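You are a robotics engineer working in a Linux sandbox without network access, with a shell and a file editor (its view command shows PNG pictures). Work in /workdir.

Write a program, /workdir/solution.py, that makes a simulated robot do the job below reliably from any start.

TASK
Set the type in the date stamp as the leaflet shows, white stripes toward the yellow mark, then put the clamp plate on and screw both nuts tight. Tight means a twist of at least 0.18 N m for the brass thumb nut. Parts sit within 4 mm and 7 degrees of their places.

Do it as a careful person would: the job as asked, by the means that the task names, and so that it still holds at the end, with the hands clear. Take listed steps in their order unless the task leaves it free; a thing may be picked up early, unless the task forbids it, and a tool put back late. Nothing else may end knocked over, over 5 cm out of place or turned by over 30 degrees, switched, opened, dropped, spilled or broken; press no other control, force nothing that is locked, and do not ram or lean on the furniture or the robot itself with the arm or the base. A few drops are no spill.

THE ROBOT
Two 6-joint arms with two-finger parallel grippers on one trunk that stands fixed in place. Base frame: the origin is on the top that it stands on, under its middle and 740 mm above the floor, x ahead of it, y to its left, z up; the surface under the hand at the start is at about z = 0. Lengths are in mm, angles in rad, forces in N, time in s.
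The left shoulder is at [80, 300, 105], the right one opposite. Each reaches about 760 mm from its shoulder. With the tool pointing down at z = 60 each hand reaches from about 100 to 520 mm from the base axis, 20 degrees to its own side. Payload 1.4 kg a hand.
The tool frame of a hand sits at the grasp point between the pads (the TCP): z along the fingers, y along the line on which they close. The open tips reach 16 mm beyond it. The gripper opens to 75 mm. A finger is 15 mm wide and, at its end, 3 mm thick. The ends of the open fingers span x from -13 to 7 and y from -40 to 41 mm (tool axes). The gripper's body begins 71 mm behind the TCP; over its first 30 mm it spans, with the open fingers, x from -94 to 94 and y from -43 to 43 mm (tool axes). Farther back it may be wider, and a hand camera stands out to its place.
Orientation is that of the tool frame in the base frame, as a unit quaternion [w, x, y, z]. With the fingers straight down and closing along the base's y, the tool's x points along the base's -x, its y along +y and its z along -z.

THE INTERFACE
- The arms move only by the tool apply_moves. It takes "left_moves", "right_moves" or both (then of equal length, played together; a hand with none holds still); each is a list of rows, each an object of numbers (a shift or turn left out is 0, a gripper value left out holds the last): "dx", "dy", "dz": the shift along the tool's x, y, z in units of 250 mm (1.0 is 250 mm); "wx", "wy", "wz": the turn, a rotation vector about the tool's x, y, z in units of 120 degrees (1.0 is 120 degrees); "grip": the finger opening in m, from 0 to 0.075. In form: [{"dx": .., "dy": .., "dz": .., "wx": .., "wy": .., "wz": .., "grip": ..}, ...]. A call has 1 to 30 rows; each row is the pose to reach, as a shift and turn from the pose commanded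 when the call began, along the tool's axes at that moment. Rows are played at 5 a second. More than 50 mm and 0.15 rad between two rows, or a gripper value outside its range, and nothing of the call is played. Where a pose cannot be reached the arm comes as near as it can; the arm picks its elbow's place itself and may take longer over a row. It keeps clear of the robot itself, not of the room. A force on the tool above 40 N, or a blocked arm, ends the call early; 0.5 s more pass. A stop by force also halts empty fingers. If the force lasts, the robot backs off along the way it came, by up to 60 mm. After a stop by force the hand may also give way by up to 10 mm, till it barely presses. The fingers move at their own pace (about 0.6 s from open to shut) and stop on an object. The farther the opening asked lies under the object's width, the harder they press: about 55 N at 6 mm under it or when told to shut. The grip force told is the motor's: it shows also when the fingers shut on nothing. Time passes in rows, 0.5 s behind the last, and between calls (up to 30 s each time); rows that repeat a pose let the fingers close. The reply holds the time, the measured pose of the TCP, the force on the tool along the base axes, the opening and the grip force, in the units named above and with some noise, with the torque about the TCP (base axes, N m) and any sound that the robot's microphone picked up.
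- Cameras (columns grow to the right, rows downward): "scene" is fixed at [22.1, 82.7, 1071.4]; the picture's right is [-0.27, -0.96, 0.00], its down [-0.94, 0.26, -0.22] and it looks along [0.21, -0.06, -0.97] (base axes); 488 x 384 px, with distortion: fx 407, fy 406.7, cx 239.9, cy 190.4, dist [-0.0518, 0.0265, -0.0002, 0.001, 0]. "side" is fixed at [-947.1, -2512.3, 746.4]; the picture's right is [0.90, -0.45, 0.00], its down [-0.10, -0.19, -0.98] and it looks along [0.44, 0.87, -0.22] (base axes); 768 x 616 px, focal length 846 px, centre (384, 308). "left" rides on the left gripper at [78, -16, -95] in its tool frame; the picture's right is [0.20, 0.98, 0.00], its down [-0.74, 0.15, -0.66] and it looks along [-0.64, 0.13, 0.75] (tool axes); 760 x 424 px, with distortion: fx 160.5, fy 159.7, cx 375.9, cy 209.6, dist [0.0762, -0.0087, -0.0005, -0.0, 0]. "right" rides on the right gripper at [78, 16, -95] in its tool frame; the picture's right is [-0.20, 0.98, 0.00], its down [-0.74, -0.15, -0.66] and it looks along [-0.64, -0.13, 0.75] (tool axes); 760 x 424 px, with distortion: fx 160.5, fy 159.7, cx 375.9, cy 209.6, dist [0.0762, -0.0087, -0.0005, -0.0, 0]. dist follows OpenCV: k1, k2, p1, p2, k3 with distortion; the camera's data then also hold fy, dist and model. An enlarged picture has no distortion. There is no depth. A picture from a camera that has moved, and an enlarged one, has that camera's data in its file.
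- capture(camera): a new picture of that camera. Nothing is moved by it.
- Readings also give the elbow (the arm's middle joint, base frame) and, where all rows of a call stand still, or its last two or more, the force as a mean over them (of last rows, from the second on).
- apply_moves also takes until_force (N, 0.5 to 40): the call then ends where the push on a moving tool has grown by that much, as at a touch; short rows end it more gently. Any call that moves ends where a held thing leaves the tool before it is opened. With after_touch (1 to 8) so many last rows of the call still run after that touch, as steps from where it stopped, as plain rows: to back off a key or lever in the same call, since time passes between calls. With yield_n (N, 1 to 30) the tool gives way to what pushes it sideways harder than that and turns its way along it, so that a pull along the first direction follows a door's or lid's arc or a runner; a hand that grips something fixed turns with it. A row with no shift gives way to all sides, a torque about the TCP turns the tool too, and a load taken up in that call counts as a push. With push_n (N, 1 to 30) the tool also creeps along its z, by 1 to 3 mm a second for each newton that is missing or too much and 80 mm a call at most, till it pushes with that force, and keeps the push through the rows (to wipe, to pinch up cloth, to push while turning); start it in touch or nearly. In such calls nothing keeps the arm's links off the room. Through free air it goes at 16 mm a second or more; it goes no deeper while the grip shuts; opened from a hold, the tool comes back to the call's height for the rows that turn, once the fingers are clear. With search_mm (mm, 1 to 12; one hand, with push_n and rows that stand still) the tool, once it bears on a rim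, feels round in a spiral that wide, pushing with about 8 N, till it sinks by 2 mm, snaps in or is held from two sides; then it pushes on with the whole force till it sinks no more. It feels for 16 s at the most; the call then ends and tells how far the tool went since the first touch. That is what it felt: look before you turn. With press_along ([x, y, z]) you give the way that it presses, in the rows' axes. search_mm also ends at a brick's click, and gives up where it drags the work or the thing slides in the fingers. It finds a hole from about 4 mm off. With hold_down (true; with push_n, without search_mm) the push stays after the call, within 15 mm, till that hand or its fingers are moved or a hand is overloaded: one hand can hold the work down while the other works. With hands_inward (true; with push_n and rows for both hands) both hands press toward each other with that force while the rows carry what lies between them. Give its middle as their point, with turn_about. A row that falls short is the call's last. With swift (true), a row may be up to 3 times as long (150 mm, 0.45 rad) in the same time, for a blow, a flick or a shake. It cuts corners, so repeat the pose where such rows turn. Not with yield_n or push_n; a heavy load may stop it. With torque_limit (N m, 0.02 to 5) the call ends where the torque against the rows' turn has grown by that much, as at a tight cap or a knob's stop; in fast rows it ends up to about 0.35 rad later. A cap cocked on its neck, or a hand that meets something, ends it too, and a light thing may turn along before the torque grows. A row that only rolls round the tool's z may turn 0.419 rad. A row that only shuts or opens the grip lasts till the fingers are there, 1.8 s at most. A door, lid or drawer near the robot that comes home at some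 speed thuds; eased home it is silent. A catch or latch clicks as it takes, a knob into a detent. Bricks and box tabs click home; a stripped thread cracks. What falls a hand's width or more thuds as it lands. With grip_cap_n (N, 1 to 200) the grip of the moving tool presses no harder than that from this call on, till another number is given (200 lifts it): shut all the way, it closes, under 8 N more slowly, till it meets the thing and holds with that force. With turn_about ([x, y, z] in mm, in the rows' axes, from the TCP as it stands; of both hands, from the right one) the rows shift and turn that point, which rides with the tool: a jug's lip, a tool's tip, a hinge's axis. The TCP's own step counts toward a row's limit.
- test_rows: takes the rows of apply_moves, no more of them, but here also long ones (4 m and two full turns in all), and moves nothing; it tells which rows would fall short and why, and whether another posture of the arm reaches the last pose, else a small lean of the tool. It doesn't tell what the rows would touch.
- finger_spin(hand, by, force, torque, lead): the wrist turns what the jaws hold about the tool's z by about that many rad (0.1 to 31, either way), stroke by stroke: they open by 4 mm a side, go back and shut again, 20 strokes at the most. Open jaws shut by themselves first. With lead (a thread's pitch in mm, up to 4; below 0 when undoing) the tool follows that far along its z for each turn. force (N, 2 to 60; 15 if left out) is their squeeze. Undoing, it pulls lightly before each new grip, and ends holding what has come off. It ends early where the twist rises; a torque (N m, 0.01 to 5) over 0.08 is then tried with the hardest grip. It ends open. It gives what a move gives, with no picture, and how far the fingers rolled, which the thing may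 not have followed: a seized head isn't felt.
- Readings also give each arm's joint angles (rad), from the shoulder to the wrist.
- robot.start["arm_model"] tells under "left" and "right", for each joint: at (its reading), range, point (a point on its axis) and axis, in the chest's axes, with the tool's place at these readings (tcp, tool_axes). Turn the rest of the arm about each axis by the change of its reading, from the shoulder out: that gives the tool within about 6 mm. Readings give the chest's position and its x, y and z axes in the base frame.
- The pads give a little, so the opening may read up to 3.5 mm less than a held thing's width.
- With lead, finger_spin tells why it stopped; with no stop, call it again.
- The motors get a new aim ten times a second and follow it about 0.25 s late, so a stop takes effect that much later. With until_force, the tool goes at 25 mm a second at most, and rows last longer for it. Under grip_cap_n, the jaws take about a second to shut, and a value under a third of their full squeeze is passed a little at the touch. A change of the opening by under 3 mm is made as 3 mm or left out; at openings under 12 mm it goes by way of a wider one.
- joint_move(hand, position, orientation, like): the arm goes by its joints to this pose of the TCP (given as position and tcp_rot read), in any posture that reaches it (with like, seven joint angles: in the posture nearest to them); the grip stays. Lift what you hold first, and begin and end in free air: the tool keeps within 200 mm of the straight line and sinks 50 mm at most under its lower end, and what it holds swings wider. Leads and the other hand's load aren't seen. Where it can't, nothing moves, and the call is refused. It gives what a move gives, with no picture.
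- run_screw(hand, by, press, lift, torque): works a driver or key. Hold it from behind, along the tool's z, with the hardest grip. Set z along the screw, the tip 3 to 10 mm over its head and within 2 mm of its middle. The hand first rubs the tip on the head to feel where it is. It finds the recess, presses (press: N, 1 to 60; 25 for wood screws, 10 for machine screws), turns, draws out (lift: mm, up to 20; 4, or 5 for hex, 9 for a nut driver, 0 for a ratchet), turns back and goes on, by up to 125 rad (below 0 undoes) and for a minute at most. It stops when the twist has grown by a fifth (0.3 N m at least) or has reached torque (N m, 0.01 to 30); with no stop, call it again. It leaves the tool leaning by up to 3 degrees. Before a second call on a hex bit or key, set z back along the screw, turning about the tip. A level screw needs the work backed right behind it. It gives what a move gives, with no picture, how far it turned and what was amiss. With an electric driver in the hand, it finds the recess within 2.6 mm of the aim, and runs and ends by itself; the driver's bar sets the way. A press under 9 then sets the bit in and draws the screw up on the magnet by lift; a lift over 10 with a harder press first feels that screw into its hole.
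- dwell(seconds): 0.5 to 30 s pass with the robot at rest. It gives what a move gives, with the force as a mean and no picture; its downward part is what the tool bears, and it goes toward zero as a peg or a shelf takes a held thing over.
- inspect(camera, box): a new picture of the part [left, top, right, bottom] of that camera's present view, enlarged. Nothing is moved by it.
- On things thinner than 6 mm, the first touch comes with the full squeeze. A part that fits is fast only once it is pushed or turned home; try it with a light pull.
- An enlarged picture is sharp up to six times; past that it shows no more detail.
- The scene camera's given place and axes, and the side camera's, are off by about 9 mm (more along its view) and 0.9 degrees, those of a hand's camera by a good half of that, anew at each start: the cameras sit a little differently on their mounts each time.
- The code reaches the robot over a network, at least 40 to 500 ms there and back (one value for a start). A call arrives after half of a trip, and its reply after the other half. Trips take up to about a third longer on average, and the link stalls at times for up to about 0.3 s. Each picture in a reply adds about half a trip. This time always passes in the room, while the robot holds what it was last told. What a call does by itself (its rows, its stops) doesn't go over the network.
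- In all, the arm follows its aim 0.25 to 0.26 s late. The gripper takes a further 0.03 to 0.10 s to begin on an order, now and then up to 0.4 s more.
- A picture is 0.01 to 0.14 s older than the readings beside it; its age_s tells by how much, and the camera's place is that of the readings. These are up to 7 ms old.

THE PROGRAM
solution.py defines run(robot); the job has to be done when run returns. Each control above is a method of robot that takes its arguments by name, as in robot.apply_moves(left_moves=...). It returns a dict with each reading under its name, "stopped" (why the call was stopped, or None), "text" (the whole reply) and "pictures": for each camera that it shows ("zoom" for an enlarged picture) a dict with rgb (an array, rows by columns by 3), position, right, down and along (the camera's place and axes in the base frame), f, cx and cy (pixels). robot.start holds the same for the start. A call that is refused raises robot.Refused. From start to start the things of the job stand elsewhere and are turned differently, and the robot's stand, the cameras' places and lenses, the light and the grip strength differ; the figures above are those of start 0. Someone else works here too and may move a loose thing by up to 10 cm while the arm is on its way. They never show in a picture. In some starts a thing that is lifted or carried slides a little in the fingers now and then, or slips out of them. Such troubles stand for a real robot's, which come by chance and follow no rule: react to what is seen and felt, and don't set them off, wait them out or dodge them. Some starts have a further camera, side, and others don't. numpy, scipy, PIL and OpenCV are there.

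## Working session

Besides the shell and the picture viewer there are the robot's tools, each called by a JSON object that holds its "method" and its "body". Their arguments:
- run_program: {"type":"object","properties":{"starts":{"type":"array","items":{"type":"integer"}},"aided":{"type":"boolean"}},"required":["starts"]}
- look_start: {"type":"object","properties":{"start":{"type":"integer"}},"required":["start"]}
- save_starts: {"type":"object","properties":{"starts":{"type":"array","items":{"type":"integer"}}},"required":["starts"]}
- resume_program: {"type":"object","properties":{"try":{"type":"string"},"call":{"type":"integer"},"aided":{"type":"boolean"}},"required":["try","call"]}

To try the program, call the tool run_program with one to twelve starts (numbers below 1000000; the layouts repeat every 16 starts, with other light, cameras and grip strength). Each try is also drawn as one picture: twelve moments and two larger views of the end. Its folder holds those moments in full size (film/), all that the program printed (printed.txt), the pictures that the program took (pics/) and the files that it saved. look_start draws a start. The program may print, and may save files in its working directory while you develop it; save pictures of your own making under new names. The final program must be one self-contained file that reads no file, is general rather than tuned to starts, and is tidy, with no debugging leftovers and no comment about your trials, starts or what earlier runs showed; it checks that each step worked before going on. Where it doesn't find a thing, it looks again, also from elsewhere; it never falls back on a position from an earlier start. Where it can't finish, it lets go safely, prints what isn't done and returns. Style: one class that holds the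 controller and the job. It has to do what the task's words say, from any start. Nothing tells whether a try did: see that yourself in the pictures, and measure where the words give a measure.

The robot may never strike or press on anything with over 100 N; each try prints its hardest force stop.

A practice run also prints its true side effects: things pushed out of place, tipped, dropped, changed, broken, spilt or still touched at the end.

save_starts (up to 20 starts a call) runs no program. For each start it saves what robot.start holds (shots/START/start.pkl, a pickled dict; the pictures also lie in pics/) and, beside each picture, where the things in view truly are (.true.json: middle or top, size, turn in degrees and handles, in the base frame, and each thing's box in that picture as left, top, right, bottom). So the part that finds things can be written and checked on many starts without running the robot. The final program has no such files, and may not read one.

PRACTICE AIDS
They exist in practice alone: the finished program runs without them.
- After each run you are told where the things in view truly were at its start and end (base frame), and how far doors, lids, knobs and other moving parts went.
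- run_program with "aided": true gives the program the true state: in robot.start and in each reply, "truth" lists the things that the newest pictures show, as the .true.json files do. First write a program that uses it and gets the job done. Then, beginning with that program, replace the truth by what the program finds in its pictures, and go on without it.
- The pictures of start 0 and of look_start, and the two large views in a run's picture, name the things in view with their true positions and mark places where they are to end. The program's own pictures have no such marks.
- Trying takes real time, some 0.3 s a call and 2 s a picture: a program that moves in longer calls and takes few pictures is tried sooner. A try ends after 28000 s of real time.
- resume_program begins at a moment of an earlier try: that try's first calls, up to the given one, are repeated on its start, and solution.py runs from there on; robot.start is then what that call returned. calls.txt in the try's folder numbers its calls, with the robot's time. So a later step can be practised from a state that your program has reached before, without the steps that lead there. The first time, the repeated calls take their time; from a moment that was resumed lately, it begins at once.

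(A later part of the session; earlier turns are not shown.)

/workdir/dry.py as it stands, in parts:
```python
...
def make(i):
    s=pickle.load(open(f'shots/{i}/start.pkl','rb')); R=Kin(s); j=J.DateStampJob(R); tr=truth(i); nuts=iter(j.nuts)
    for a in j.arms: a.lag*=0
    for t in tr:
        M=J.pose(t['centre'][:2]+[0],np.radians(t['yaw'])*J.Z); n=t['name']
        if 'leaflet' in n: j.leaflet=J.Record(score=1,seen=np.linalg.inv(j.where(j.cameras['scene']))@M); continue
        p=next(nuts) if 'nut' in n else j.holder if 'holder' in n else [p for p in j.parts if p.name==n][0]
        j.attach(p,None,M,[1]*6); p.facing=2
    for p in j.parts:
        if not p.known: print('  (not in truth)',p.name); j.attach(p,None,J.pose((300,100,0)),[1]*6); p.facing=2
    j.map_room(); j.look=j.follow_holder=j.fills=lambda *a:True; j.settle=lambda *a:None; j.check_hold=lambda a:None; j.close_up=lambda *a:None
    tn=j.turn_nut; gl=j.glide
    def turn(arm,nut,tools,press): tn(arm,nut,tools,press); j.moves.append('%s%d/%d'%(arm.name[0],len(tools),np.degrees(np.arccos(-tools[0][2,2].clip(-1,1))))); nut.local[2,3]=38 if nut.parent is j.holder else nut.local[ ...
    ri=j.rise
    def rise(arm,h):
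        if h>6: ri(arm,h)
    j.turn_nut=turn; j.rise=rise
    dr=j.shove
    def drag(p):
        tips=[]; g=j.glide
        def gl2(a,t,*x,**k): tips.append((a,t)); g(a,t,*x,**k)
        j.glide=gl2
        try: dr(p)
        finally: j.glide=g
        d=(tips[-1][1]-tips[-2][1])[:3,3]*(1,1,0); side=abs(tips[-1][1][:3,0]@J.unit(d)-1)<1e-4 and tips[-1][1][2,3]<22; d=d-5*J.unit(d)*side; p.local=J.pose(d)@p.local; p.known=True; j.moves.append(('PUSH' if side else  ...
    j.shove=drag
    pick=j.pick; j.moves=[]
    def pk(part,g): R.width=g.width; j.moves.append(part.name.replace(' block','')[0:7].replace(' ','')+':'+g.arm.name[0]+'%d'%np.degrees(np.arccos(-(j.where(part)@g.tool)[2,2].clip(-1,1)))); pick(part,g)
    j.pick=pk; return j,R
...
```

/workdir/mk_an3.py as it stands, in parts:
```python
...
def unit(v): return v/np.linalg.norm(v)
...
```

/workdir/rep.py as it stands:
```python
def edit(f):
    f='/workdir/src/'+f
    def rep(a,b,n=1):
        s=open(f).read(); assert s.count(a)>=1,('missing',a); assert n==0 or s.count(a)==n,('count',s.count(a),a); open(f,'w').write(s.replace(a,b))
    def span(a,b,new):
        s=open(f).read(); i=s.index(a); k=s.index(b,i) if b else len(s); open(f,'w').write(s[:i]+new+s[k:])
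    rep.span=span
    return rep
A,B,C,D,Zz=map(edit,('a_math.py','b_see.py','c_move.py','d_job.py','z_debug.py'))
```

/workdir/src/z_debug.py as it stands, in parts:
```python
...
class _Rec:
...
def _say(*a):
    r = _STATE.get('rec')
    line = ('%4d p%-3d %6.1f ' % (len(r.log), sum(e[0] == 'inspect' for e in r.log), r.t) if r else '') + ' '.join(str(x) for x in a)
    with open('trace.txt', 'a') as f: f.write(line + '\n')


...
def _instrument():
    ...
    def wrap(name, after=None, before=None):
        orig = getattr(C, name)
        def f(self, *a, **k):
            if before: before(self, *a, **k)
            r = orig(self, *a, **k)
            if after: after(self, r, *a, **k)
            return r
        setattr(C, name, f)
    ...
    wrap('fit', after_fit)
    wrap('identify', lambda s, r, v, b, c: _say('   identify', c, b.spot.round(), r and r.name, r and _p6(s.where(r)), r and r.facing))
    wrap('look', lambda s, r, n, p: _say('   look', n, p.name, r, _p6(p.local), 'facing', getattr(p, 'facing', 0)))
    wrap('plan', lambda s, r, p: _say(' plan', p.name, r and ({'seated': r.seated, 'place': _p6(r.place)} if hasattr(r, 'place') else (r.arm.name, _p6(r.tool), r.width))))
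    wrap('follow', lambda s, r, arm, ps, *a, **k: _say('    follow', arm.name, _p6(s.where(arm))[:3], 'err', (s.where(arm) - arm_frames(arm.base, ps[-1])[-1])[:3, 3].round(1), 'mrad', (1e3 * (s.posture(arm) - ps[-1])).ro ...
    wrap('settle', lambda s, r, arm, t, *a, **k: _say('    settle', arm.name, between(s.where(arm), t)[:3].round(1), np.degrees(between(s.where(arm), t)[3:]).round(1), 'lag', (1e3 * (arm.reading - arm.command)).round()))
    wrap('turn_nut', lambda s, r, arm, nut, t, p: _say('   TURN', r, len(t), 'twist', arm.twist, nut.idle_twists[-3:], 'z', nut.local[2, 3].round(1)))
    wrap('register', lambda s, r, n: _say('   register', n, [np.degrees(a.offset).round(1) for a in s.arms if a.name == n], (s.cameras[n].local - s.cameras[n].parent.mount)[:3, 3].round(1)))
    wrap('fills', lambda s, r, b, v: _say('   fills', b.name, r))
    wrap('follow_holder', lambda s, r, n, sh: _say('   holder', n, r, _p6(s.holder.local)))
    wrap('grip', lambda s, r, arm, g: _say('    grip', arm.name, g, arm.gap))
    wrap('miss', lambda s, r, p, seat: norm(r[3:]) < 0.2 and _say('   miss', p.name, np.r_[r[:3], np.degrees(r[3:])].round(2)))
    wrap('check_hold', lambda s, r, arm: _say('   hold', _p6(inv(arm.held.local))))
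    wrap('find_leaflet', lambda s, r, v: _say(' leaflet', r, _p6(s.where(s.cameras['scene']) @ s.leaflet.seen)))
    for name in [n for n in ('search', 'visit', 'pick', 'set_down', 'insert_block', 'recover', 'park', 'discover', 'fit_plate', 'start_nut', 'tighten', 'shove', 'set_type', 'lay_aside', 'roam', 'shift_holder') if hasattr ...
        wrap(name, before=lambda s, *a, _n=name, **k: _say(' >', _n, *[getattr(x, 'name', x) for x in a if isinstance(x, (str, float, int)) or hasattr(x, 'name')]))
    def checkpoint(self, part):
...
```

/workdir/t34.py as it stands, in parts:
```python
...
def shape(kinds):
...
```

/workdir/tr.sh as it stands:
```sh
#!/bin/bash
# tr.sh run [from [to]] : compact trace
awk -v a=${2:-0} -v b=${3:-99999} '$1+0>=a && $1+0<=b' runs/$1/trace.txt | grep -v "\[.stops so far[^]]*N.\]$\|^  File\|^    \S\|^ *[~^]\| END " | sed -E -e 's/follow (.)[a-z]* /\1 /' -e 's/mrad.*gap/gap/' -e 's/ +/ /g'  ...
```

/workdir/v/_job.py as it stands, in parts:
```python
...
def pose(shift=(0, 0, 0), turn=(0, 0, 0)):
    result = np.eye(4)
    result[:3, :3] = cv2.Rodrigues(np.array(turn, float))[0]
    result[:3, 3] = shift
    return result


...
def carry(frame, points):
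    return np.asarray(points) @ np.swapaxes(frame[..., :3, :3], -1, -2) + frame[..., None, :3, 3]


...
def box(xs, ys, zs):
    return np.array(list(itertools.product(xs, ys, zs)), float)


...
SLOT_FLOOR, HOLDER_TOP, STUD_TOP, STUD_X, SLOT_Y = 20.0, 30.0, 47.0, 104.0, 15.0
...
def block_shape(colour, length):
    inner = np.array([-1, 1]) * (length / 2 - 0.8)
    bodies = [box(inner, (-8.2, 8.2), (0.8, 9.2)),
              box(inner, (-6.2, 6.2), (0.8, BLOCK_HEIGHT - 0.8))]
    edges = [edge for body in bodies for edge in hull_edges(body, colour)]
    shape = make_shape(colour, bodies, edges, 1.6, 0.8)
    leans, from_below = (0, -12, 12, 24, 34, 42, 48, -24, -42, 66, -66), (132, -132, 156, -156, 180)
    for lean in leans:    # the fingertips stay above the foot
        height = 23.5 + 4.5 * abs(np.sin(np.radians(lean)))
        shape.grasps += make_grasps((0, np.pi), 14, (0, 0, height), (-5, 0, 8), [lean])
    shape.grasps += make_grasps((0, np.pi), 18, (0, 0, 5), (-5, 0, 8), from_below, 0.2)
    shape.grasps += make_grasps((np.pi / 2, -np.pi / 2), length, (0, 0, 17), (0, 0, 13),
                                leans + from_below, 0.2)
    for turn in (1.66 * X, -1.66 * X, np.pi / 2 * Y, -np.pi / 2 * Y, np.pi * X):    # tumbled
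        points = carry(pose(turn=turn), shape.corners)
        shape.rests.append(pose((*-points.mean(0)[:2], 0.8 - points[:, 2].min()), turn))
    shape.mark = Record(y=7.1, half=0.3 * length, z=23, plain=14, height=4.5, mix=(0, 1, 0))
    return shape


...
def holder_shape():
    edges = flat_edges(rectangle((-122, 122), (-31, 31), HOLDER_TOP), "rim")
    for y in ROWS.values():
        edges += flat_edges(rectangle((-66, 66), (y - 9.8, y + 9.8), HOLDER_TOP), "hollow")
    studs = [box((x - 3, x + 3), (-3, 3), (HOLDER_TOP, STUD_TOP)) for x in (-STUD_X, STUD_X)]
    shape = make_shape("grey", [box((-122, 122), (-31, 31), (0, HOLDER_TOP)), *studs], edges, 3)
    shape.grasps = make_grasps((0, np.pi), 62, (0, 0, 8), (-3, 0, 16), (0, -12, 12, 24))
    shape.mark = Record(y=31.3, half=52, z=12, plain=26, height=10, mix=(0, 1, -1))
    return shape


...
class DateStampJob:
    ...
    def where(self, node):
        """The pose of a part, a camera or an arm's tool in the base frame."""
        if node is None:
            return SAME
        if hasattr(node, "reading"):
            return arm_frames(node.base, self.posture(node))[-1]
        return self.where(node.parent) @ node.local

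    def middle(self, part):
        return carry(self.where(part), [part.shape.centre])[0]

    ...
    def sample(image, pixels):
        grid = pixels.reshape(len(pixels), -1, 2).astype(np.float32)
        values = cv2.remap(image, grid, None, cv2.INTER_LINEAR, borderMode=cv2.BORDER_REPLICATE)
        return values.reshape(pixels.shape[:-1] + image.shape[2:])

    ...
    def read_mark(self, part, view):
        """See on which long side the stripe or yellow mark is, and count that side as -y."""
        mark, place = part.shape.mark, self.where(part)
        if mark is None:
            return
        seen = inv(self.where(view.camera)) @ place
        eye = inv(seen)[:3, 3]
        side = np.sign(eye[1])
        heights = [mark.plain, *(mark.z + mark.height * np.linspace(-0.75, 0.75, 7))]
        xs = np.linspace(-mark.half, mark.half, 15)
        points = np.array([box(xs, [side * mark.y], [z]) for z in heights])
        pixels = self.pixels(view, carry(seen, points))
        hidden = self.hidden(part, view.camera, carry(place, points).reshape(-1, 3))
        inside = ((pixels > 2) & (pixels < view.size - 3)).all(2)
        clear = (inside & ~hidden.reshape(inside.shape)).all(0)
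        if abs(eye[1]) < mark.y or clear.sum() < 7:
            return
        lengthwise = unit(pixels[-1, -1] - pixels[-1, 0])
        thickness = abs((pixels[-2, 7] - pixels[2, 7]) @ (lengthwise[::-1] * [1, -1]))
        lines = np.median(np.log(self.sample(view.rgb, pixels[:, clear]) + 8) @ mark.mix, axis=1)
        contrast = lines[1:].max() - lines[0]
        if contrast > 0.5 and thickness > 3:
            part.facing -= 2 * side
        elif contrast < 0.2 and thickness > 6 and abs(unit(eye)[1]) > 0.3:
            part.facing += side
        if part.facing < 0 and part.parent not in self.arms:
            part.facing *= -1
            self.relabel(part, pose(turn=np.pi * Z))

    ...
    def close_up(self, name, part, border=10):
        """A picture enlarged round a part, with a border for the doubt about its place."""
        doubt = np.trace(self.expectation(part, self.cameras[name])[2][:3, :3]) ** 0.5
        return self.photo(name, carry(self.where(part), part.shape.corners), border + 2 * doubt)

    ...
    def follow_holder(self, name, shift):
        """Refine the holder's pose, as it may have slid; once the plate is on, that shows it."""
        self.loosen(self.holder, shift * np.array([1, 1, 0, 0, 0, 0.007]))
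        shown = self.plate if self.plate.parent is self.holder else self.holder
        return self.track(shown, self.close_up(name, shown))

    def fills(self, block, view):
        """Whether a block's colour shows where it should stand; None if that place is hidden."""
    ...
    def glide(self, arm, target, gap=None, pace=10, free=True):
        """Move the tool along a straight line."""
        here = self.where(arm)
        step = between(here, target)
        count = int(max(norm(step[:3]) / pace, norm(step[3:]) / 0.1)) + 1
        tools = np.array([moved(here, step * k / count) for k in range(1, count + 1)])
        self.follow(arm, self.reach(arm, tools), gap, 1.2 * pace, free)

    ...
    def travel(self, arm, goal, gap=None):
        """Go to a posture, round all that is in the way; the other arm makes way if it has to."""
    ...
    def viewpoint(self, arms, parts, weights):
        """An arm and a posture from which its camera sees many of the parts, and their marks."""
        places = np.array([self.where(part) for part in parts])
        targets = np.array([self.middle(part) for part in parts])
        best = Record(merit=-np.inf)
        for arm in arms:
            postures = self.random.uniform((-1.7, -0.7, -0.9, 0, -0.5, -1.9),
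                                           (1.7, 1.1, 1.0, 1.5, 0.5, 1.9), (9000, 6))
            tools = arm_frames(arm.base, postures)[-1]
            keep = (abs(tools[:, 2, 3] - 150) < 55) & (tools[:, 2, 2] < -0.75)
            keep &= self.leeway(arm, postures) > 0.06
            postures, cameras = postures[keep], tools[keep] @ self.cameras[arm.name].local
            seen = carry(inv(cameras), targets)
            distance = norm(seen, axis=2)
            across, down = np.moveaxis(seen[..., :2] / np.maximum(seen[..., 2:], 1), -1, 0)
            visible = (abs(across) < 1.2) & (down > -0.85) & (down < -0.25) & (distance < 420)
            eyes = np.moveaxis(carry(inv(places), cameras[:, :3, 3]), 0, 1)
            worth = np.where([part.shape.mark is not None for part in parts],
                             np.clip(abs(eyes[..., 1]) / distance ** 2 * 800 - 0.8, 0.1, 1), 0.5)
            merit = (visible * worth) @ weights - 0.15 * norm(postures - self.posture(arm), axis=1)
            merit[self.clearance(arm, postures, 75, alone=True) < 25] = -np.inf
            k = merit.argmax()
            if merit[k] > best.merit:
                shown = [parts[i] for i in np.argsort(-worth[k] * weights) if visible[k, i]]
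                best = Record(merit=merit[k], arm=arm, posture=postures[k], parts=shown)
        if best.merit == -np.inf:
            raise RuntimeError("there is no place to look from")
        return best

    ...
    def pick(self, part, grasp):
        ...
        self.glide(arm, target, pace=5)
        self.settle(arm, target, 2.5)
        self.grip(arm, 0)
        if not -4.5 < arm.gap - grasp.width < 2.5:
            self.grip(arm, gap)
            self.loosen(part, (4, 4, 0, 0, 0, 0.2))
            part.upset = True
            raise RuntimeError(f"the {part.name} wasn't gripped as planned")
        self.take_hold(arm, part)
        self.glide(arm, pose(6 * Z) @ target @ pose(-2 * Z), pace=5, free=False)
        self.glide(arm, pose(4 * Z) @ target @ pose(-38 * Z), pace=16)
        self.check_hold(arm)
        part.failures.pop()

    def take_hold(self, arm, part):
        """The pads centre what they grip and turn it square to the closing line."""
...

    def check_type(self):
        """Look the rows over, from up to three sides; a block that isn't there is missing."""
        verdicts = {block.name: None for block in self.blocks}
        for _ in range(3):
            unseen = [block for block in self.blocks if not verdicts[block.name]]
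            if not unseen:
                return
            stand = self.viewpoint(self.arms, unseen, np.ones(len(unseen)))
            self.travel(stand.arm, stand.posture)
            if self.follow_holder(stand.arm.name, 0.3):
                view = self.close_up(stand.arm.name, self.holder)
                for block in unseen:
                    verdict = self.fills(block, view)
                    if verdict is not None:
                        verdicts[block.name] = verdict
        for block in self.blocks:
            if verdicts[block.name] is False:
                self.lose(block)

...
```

```bash
cd /workdir; cat > e1.py <<'EOF'
from rep import *
A('shape.mark = Record(y=7.1, half=0.3 * length, z=23, plain=14, height=4.5, mix=(0, 1, 0))',
  'shape.mark = Record(y=7.1, half=0.3 * length, band=(14, 31), height=4.5, mix=(0, 1, 0))')
A('shape.mark = Record(y=31.3, half=52, z=12, plain=26, height=10, mix=(0, 1, -1))',
  'shape.mark = Record(y=31.3, half=52, band=(3, 27), height=10, mix=(0, 1, -1))')
B.span('        heights = [mark.plain,','        if part.facing < 0 and','''        xs = np.linspace(-mark.half, mark.half, 15)
        points = np.array([box(xs, [side * mark.y], [z]) for z in np.linspace(*mark.band, 30)])
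        pixels = self.pixels(view, carry(seen, points))
        hidden = self.hidden(part, view.camera, carry(place, points).reshape(-1, 3))
        inside = ((pixels > 2) & (pixels < view.size - 3)).all(2)
        clear = (inside & ~hidden.reshape(inside.shape)).all(0)
        if abs(eye[1]) < mark.y or clear.sum() < 7:
            return
        across = unit(pixels[-1, -1] - pixels[-1, 0])[::-1] * [1, -1]
        thickness = abs((pixels[-1, 7] - pixels[0, 7]) @ across) * mark.height / np.ptp(mark.band)
        lines = np.median(np.log(self.sample(view.rgb, pixels[:, clear]) + 8) @ mark.mix, axis=1)
        # The mark is a bright line with darker ones on both sides; the other side is all even.
        beside = np.maximum(np.minimum.accumulate(lines), np.minimum.accumulate(lines[::-1])[::-1])
        if (lines - beside).max() > 0.5 and thickness > 3:
            part.facing -= 2 * side
        elif np.ptp(lines) < 0.3 and thickness > 6 and abs(unit(eye)[1]) > 0.3:
            part.facing += side
''')
C('''        targets = np.array([self.middle(part) for part in parts])
''','''        targets = np.array([self.middle(part) for part in parts])
        # Once the type is set, each row hides the inner side of the other.
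        outer = np.array([np.sign(part.local[1, 3] * part.local[1, 1]) for part in parts])
        outer *= [part.parent is self.holder for part in parts]
''')
C('''            worth = np.where([part.shape.mark is not None for part in parts],
                             np.clip(abs(eyes[..., 1]) / distance ** 2 * 800 - 0.8, 0.1, 1), 0.5)
''','''            aside = np.where(outer, outer * eyes[..., 1], abs(eyes[..., 1]))
            worth = np.where([part.shape.mark is not None for part in parts],
                             np.clip(aside / distance ** 2 * 800 - 0.8, 0.1, 1), 0.5)
''')
D.span('    def check_type(self):','        for block in self.blocks:\n            if verdicts[block.name] is False','''    def check_type(self):
        """Look the rows over from up to three sides, for blocks that are gone or face wrongly."""
        verdicts = {block.name: None for block in self.blocks}
        for _ in range(3):
            doubtful = [block for block in self.blocks
                        if not verdicts[block.name] or block.facing < 2]
            if not doubtful:
                return
            stand = self.viewpoint(self.arms, doubtful, np.ones(len(doubtful)))
            self.travel(stand.arm, stand.posture)
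            if self.follow_holder(stand.arm.name, 0.3):
                view = self.close_up(stand.arm.name, self.holder)
                for block in self.blocks:
                    self.read_mark(block, view)
                    verdict = self.fills(block, view)
                    if verdict is not None and not verdicts[block.name]:
                        verdicts[block.name] = verdict
''')
D('''        self.take_hold(arm, part)
        self.glide(arm, pose(6 * Z) @ target @ pose(-2 * Z), pace=5, free=False)
        self.glide(arm, pose(4 * Z) @ target @ pose(-38 * Z), pace=16)
''','''        in_slot = part in self.blocks and part.parent is self.holder
        self.take_hold(arm, part)
        if in_slot:
            target = pose((HOLDER_TOP - SLOT_FLOOR) * Z) @ target
            self.glide(arm, target, pace=3, free=False)
        self.glide(arm, pose(6 * Z) @ target @ pose(-2 * Z), pace=5, free=False)
        self.glide(arm, pose(4 * Z) @ target @ pose(-38 * Z), pace=16)
''')
Zz("wrap('fills', lambda s, r, b, v: _say('   fills', b.name, r))","wrap('fills', lambda s, r, b, v: _say('   fills', b.name, r, 'facing', b.facing))")
EOF
python3 e1.py; awk 'length>100' src/[a-d]*.py; python3 build.py debug runs/057_start157/ck_274.pkl; cat build.py | head -40
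```

```text
2335 lines
import sys,glob
# python3 build.py [final | debug [resume.pkl] [hook.py]]
src=''.join(open(f).read() for f in sorted(glob.glob('/workdir/src/[a-y]_*.py')))
if sys.argv[1:2]!=['final']:
    res=[a for a in sys.argv[1:] if a.endswith('.pkl')]; hook=[a for a in sys.argv[1:] if a.endswith('.py')]
    src+=open('/workdir/src/z_debug.py').read()+'\n\n_RESUME = %r\n'%['/workdir/'+r for r in res]
    src+=open(hook[0]).read() if hook else 'def _HOOK(job): job.run()\n'
compile(src,'solution.py','exec'); open('/workdir/solution.py','w').write(src); print(len(src.split('\n')),'lines')
```

{"method": "resume_program", "body": {"try": "057_start157", "call": 274}}

```text
start 157: the program ran to its end; ended at 1037 s after 333 calls; force stops 0; side effects: none; picture: runs/060_start157/film.png
truly, at the start (base frame, mm): type holder middle [258.0, 166.0, 24.0], turned -135.0 degrees; red word block middle [451.0, 472.0, 17.0], turned -43.0 degrees; red day block middle [448.0, 143.0, 17.0], turned 43.0 degrees; red month block middle [198.0, 364.0, 17.0], turned -168.0 degrees; red year block middle [141.0, 59.0, 17.0], turned 164.0 degrees; blue word block middle [162.0, -107.0, 17.0], turned 89.0 degrees; blue day block middle [348.0, 366.0, 17.0], turned 101.0 degrees; blue month block middle [287.0, -17.0, 17.0], turned -113.0 degrees; blue year block middle [392.0, 292.0, 17.0], turned 133.0 degrees; clamp plate middle [301.0, 94.0, 4.0], turned -133.0 degrees; brass thumb nut middle [430.0, 196.0, 7.0], turned -24.0 degrees; brass thumb nut middle [36.0, 88.0, 7.0], turned 59.0 degrees; date stamp leaflet middle [480.0, -56.0, 133.0], turned -135.0 degrees
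truly, at the end (base frame, mm): type holder middle [257.0, 167.0, 24.0], turned -136.0 degrees; red word block middle [238.0, 127.0, 37.0], turned -136.0 degrees; red day block middle [261.0, 150.0, 37.0], turned -136.0 degrees; red month block middle [278.0, 166.0, 37.0], turned -136.0 degrees; red year block middle [302.0, 190.0, 37.0], turned -136.0 degrees; blue word block middle [218.0, 149.0, 37.0], turned -136.0 degrees; blue day block middle [241.0, 172.0, 37.0], turned -136.0 degrees; blue month block middle [258.0, 188.0, 37.0], turned -136.0 degrees; blue year block middle [281.0, 211.0, 37.0], turned -136.0 degrees; clamp plate middle [256.0, 167.0, 34.0], turned 44.0 degrees; brass thumb nut middle [183.0, 94.0, 45.0], turned -75.0 degrees; brass thumb nut middle [332.0, 239.0, 45.0], turned 133.0 degrees; date stamp leaflet middle [480.0, -56.0, 133.0], turned -135.0 degrees
The type is set and both nuts are tight.
sim 1036 s, wall 1037 s, 333 calls
```

```bash
cd /workdir; W=130 ./tr.sh 060_start157 | grep -E "fills red|INSTALL|> |plan" | head -40
```

```text
 0 p0 0.0 > set_type
 0 p0 0.0 INSTALL red day call 274 offsets [array([-0.5, -0.2, -0.4, -1.5, 2.5, -3. ]), array([ 0.3, 1. , -1.2, -0.8, -1.9, -1.7])
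 0 p0 0.0 INSTALL red month call 274 offsets [array([-0.5, -0.2, -0.4, -1.5, 2.5, -3. ]), array([ 0.3, 1. , -1.2, -0.8, -1.9, -1.7
 0 p0 0.0 INSTALL red year call 274 offsets [array([-0.5, -0.2, -0.4, -1.5, 2.5, -3. ]), array([ 0.3, 1. , -1.2, -0.8, -1.9, -1.7]
 0 p0 0.0 INSTALL red word call 274 offsets [array([-0.5, -0.2, -0.4, -1.5, 2.5, -3. ]), array([ 0.3, 1. , -1.2, -0.8, -1.9, -1.7]
 0 p0 0.0 INSTALL blue day call 274 offsets [array([-0.5, -0.2, -0.4, -1.5, 2.5, -3. ]), array([ 0.3, 1. , -1.2, -0.8, -1.9, -1.7]
 0 p0 0.0 INSTALL blue month call 274 offsets [array([-0.5, -0.2, -0.4, -1.5, 2.5, -3. ]), array([ 0.3, 1. , -1.2, -0.8, -1.9, -1.
 0 p0 0.0 INSTALL blue year call 274 offsets [array([-0.5, -0.2, -0.4, -1.5, 2.5, -3. ]), array([ 0.3, 1. , -1.2, -0.8, -1.9, -1.7
 0 p0 0.0 INSTALL blue word call 274 offsets [array([-0.5, -0.2, -0.4, -1.5, 2.5, -3. ]), array([ 0.3, 1. , -1.2, -0.8, -1.9, -1.7
 0 p0 0.0 plan blue word ('left', array([ 5. , -0. , 31.5, -180. , 0. , 0. ]), 14)
 0 p0 0.0 > pick blue word
 0 p0 0.0 > park right
 13 p3 384.0 plan blue word {'seated': np.True_, 'place': array([ 41.5, -15. , 20. , 0. , 0. , 0. ])}
 13 p3 384.0 > insert_block left
 32 p10 408.3 fills red day True facing 1.0
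 32 p10 408.3 fills red month True facing 1.0
 32 p10 408.3 fills red year True facing 1.0
 32 p10 408.3 fills red word True facing 2.0
 32 p10 408.3 > park left
 36 p12 415.5 fills red day True facing 2.0
 36 p12 415.5 fills red month True facing 1.0
 36 p12 415.5 fills red year True facing 1.0
 36 p12 415.5 fills red word True facing 3.0
 39 p14 418.3 fills red day True facing 3.0
 39 p14 418.3 fills red month True facing 1.0
 39 p14 418.3 fills red year True facing 3.0
 39 p14 418.3 fills red word True facing 4.0
 39 p14 418.3 INSTALL red day call 313 offsets [array([-0.7, -0.1, -0.4, -1.5, 2.6, -3.1]), array([ 0.1, 1. , -1.4, -0.3, -1.9, -1
 39 p14 418.3 INSTALL red month call 313 offsets [array([-0.7, -0.1, -0.4, -1.5, 2.6, -3.1]), array([ 0.1, 1. , -1.4, -0.3, -1.9, 
 39 p14 418.3 INSTALL red year call 313 offsets [array([-0.7, -0.1, -0.4, -1.5, 2.6, -3.1]), array([ 0.1, 1. , -1.4, -0.3, -1.9, -
 39 p14 418.3 plan red year ('left', array([ -3.2, -0. , 33.3, -0. , -168. , -0. ]), 14)
 39 p14 418.3 > pick red year
 39 p14 418.3 > park right
 52 p17 438.0 plan red year {'seated': np.True_, 'place': array([-46.5, 15. , 20. , 0. , 0. , 0. ])}
 52 p17 438.0 > insert_block left
 73 p22 472.9 INSTALL red word call 347 offsets [array([-0.7, -0.1, -0.5, -1.5, 2.6, -3. ]), array([ 0.1, 1. , -1.3, -0.3, -1.9, -
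 73 p22 472.9 INSTALL blue day call 347 offsets [array([-0.7, -0.1, -0.5, -1.5, 2.6, -3. ]), array([ 0.1, 1. , -1.3, -0.3, -1.9, -
 73 p22 472.9 INSTALL blue month call 347 offsets [array([-0.7, -0.1, -0.5, -1.5, 2.6, -3. ]), array([ 0.1, 1. , -1.3, -0.3, -1.9,
 73 p22 472.9 INSTALL blue year call 347 offsets [array([-0.7, -0.1, -0.5, -1.5, 2.6, -3. ]), array([ 0.1, 1. , -1.3, -0.3, -1.9, 
 73 p22 472.9 INSTALL blue word call 347 offsets [array([-0.7, -0.1, -0.5, -1.5, 2.6, -3. ]), array([ 0.1, 1. , -1.3, -0.3, -1.9, 
```

```bash
cd /workdir; cat > e1.py <<'EOF'
from rep import *
B('''    def hidden(self, part, camera, points):
        """Which points are covered, or stand against something of the part's own colour."""''',
'''    def hidden(self, part, camera, points, blending=True):
        """Which points are covered, or are blending with something of the part's own colour."""''')
B('limit = np.inf if other.shape.colour == part.shape.colour else 1','limit = np.inf if blending and other.shape.colour == part.shape.colour else 1')
B('''hidden = self.hidden(part, view.camera, carry(place, points).reshape(-1, 3))''','''hidden = self.hidden(part, view.camera, carry(place, points).reshape(-1, 3), blending=False)''')
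D('"""Set all blocks, and see that each still stands before the plate covers them."""','"""Set all blocks, and see that each stands right before the plate covers them."""')
EOF
python3 e1.py; awk 'length>100' src/[a-d]*.py; python3 build.py; cat dryall.sh; bash dryall.sh; diff d1.old d1.txt | head -20; ls d1* d2*
```

```text
2335 lines
(python3 dry.py 0 1 2 3 4 5 6 7 > d1.txt 2>&1 &  python3 dry.py 8 9 10 11 12 13 14 15 > d2.txt 2>&1; wait); cat d1.txt d2.txt | uniq -c | cut -c5-330
  1 Traceback (most recent call last):
  1   File "/workdir/dry.py", line 66, in <module>
  1     j.survey=lambda:None; j.run()
  1                           ~~~~~^^
  1   File "/workdir/v/_job.py", line 2204, in run
  1     self.set_type()
  1     ~~~~~~~~~~~~~^^
  1   File "/workdir/v/_job.py", line 2178, in set_type
  1     self.check_type()
  1     ~~~~~~~~~~~~~~~^^
  1   File "/workdir/v/_job.py", line 2164, in check_type
  1     self.read_mark(block, view)
  1     ~~~~~~~~~~~~~~^^^^^^^^^^^^^
  1   File "/workdir/v/_job.py", line 759, in read_mark
  1     seen = inv(self.where(view.camera)) @ place
  1                           ^^^^^^^^^^^
  1 AttributeError: 'NoneType' object has no attribute 'camera'
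  1 Traceback (most recent call last):
  1   File "/workdir/dry.py", line 66, in <module>
  1     j.survey=lambda:None; j.run()
  1                           ~~~~~^^
  1   File "/workdir/v/_job.py", line 2204, in run
  1     self.set_type()
  1     ~~~~~~~~~~~~~^^
  1   File "/workdir/v/_job.py", line 2178, in set_type
  1     self.check_type()
  1     ~~~~~~~~~~~~~~~^^
  1   File "/workdir/v/_job.py", line 2164, in check_type
  1     self.read_mark(block, view)
  1     ~~~~~~~~~~~~~~^^^^^^^^^^^^^
  1   File "/workdir/v/_job.py", line 759, in read_mark
  1     seen = inv(self.where(view.camera)) @ place
  1                           ^^^^^^^^^^^
  1 AttributeError: 'NoneType' object has no attribute 'camera'
1,17c1,17
< The type is set and both nuts are tight.
< 0 sim 393 cpu 14 17 redday:r24 redday:r0 redmon:l0 redyea:r11 redyea:r0 redwor:l0 blueda:r0 bluemo:r0 blueye:l0 bluewo:r0 clampp:r0 nut1:r0 r27/0 r36/0 nut2:r0 r27/0 r35/0
< The type is set and both nuts are tight.
< 1 sim 365 cpu 11 16 redday:r0 redmon:l0 redyea:r0 redwor:r12 blueda:l0 bluemo:r0 blueye:r0 bluewo:r0 bluewo:r0 clampp:l0 nut1:l0 l27/0 l29/0 nut2:r0 r27/0 r35/0
< The type is set and both nuts are tight.
< 2 sim 354 cpu 10 16 redday:l0 redmon:l0 redyea:l0 redwor:l0 blueda:l42 blueda:l0 bluemo:l0 blueye:l11 bluewo:l0 clampp:l0 nut1:l0 l27/0 l35/0 nut2:l0 l27/0 l35/0
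< The type is set and both nuts are tight.
< 3 sim 454 cpu 31 21 redday:l0 redmon:r24 redmon:l0 redyea:l24 redyea:l0 redwor:r42 redwor:l0 blueda:l0 bluemo:r12 bluemo:l0 PUSH:r50 [-14.  70.   0.] blueye:l42 blueye:l0 bluewo:l12 clampp:r20 nut1:r0 r27/0 l35/0 nut2:l0 l27/0 l36/0
< Trouble: there is no room to take the red year block.
< The type is set and both nuts are tight.
< 4 sim 375 cpu 16 17 redday:l0 redmon:l12 redyea:l0 redyea:l11 redwor:l24 redwor:l0 blueda:l0 bluemo:l11 blueye:l0 bluewo:l11 clampp:l0 nut1:l0 l27/0 l36/0 nut2:l0 l27/0 l35/0
< The type is set and both nuts are tight.
< 5 sim 419 cpu 22 18 redday:r0 redmon:l0 redyea:r11 redwor:l0 redwor:l0 blueda:l11 bluemo:r0 blueye:r24 blueye:r0 bluewo:r0 clampp:r0 nut1:l0 l27/0 l36/0 nut2:r34 nut2:r0 r24/0 l29/0
< The type is set and both nuts are tight.
< 6 sim 385 cpu 13 16 redday:l0 redmon:l0 redyea:l24 redyea:l0 redwor:l0 blueda:l0 bluemo:l0 blueye:l0 bluewo:l11 clampp:l0 nut1:l0 l27/0 l35/0 nut2:l0 l27/0 l35/0
< The type is set and both nuts are tight.
< 7 sim 454 cpu 23 21 redday:r0 redmon:l24 redyea:l24 redwor:r42 redwor:r0 blueda:l11 bluemo:r12 bluemo:r11 blueye:l42 blueye:r11 bluewo:r0 clampp:r0 PUSH:l60 [-39. -93.   0.] PUSH:r55 [-14. -70.   0.] nut1:r42 nut1:r0 r27/0 l35/0 nut2:r24 r18/23 r18/24
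---
> Traceback (most recent call last):
d1.old
d1.txt
d2.old
d2.txt
```

```bash
cd /workdir; sed -i 's/j.look=j.follow_holder=j.fills=lambda \*a:True;/j.look=j.follow_holder=j.fills=j.read_mark=lambda *a:True;/' dry.py; bash dryall.sh | cut -c1-60 | grep -v "The type is set"; mkdir -p snap/src_061; cp src/*.py snap/src_061/
```

```text
  1 0 sim 395 cpu 14 17 redday:r24 redday:r0 redmon:l0 redye
  1 1 sim 367 cpu 13 16 redday:r0 redmon:l0 redyea:r0 redwor
  1 2 sim 356 cpu 11 16 redday:l0 redmon:l0 redyea:l0 redwor
  1 3 sim 456 cpu 28 21 redday:l0 redmon:r24 redmon:l0 redye
  1 Trouble: there is no room to take the red year block.
  1 4 sim 377 cpu 15 17 redday:l0 redmon:l12 redyea:l0 redye
  1 5 sim 421 cpu 19 18 redday:r0 redmon:l0 redyea:r11 redwo
  1 6 sim 388 cpu 14 16 redday:l0 redmon:l0 redyea:l24 redye
  1 7 sim 456 cpu 21 21 redday:r0 redmon:l24 redyea:l24 redw
  1 8 sim 436 cpu 18 19 redday:r11 redday:l0 redmon:l0 redye
  1 9 sim 399 cpu 14 18 redday:l12 redmon:l24 redmon:l0 redy
  1 10 sim 347 cpu 11 16 redday:l0 redmon:l0 redyea:l0 redwo
  1 11 sim 405 cpu 20 18 redday:r42 redday:l0 redmon:l0 redy
  1 12 sim 362 cpu 9 15 redday:r11 redmon:r0 redyea:r0 redwo
  1 13 sim 383 cpu 11 16 redday:l0 redmon:l0 redmon:l0 redye
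  1 14 sim 422 cpu 22 18 redday:l24 redday:l0 redmon:l0 redy
  1 15 sim 367 cpu 10 16 redday:l0 redmon:l0 redyea:l0 redwo
```

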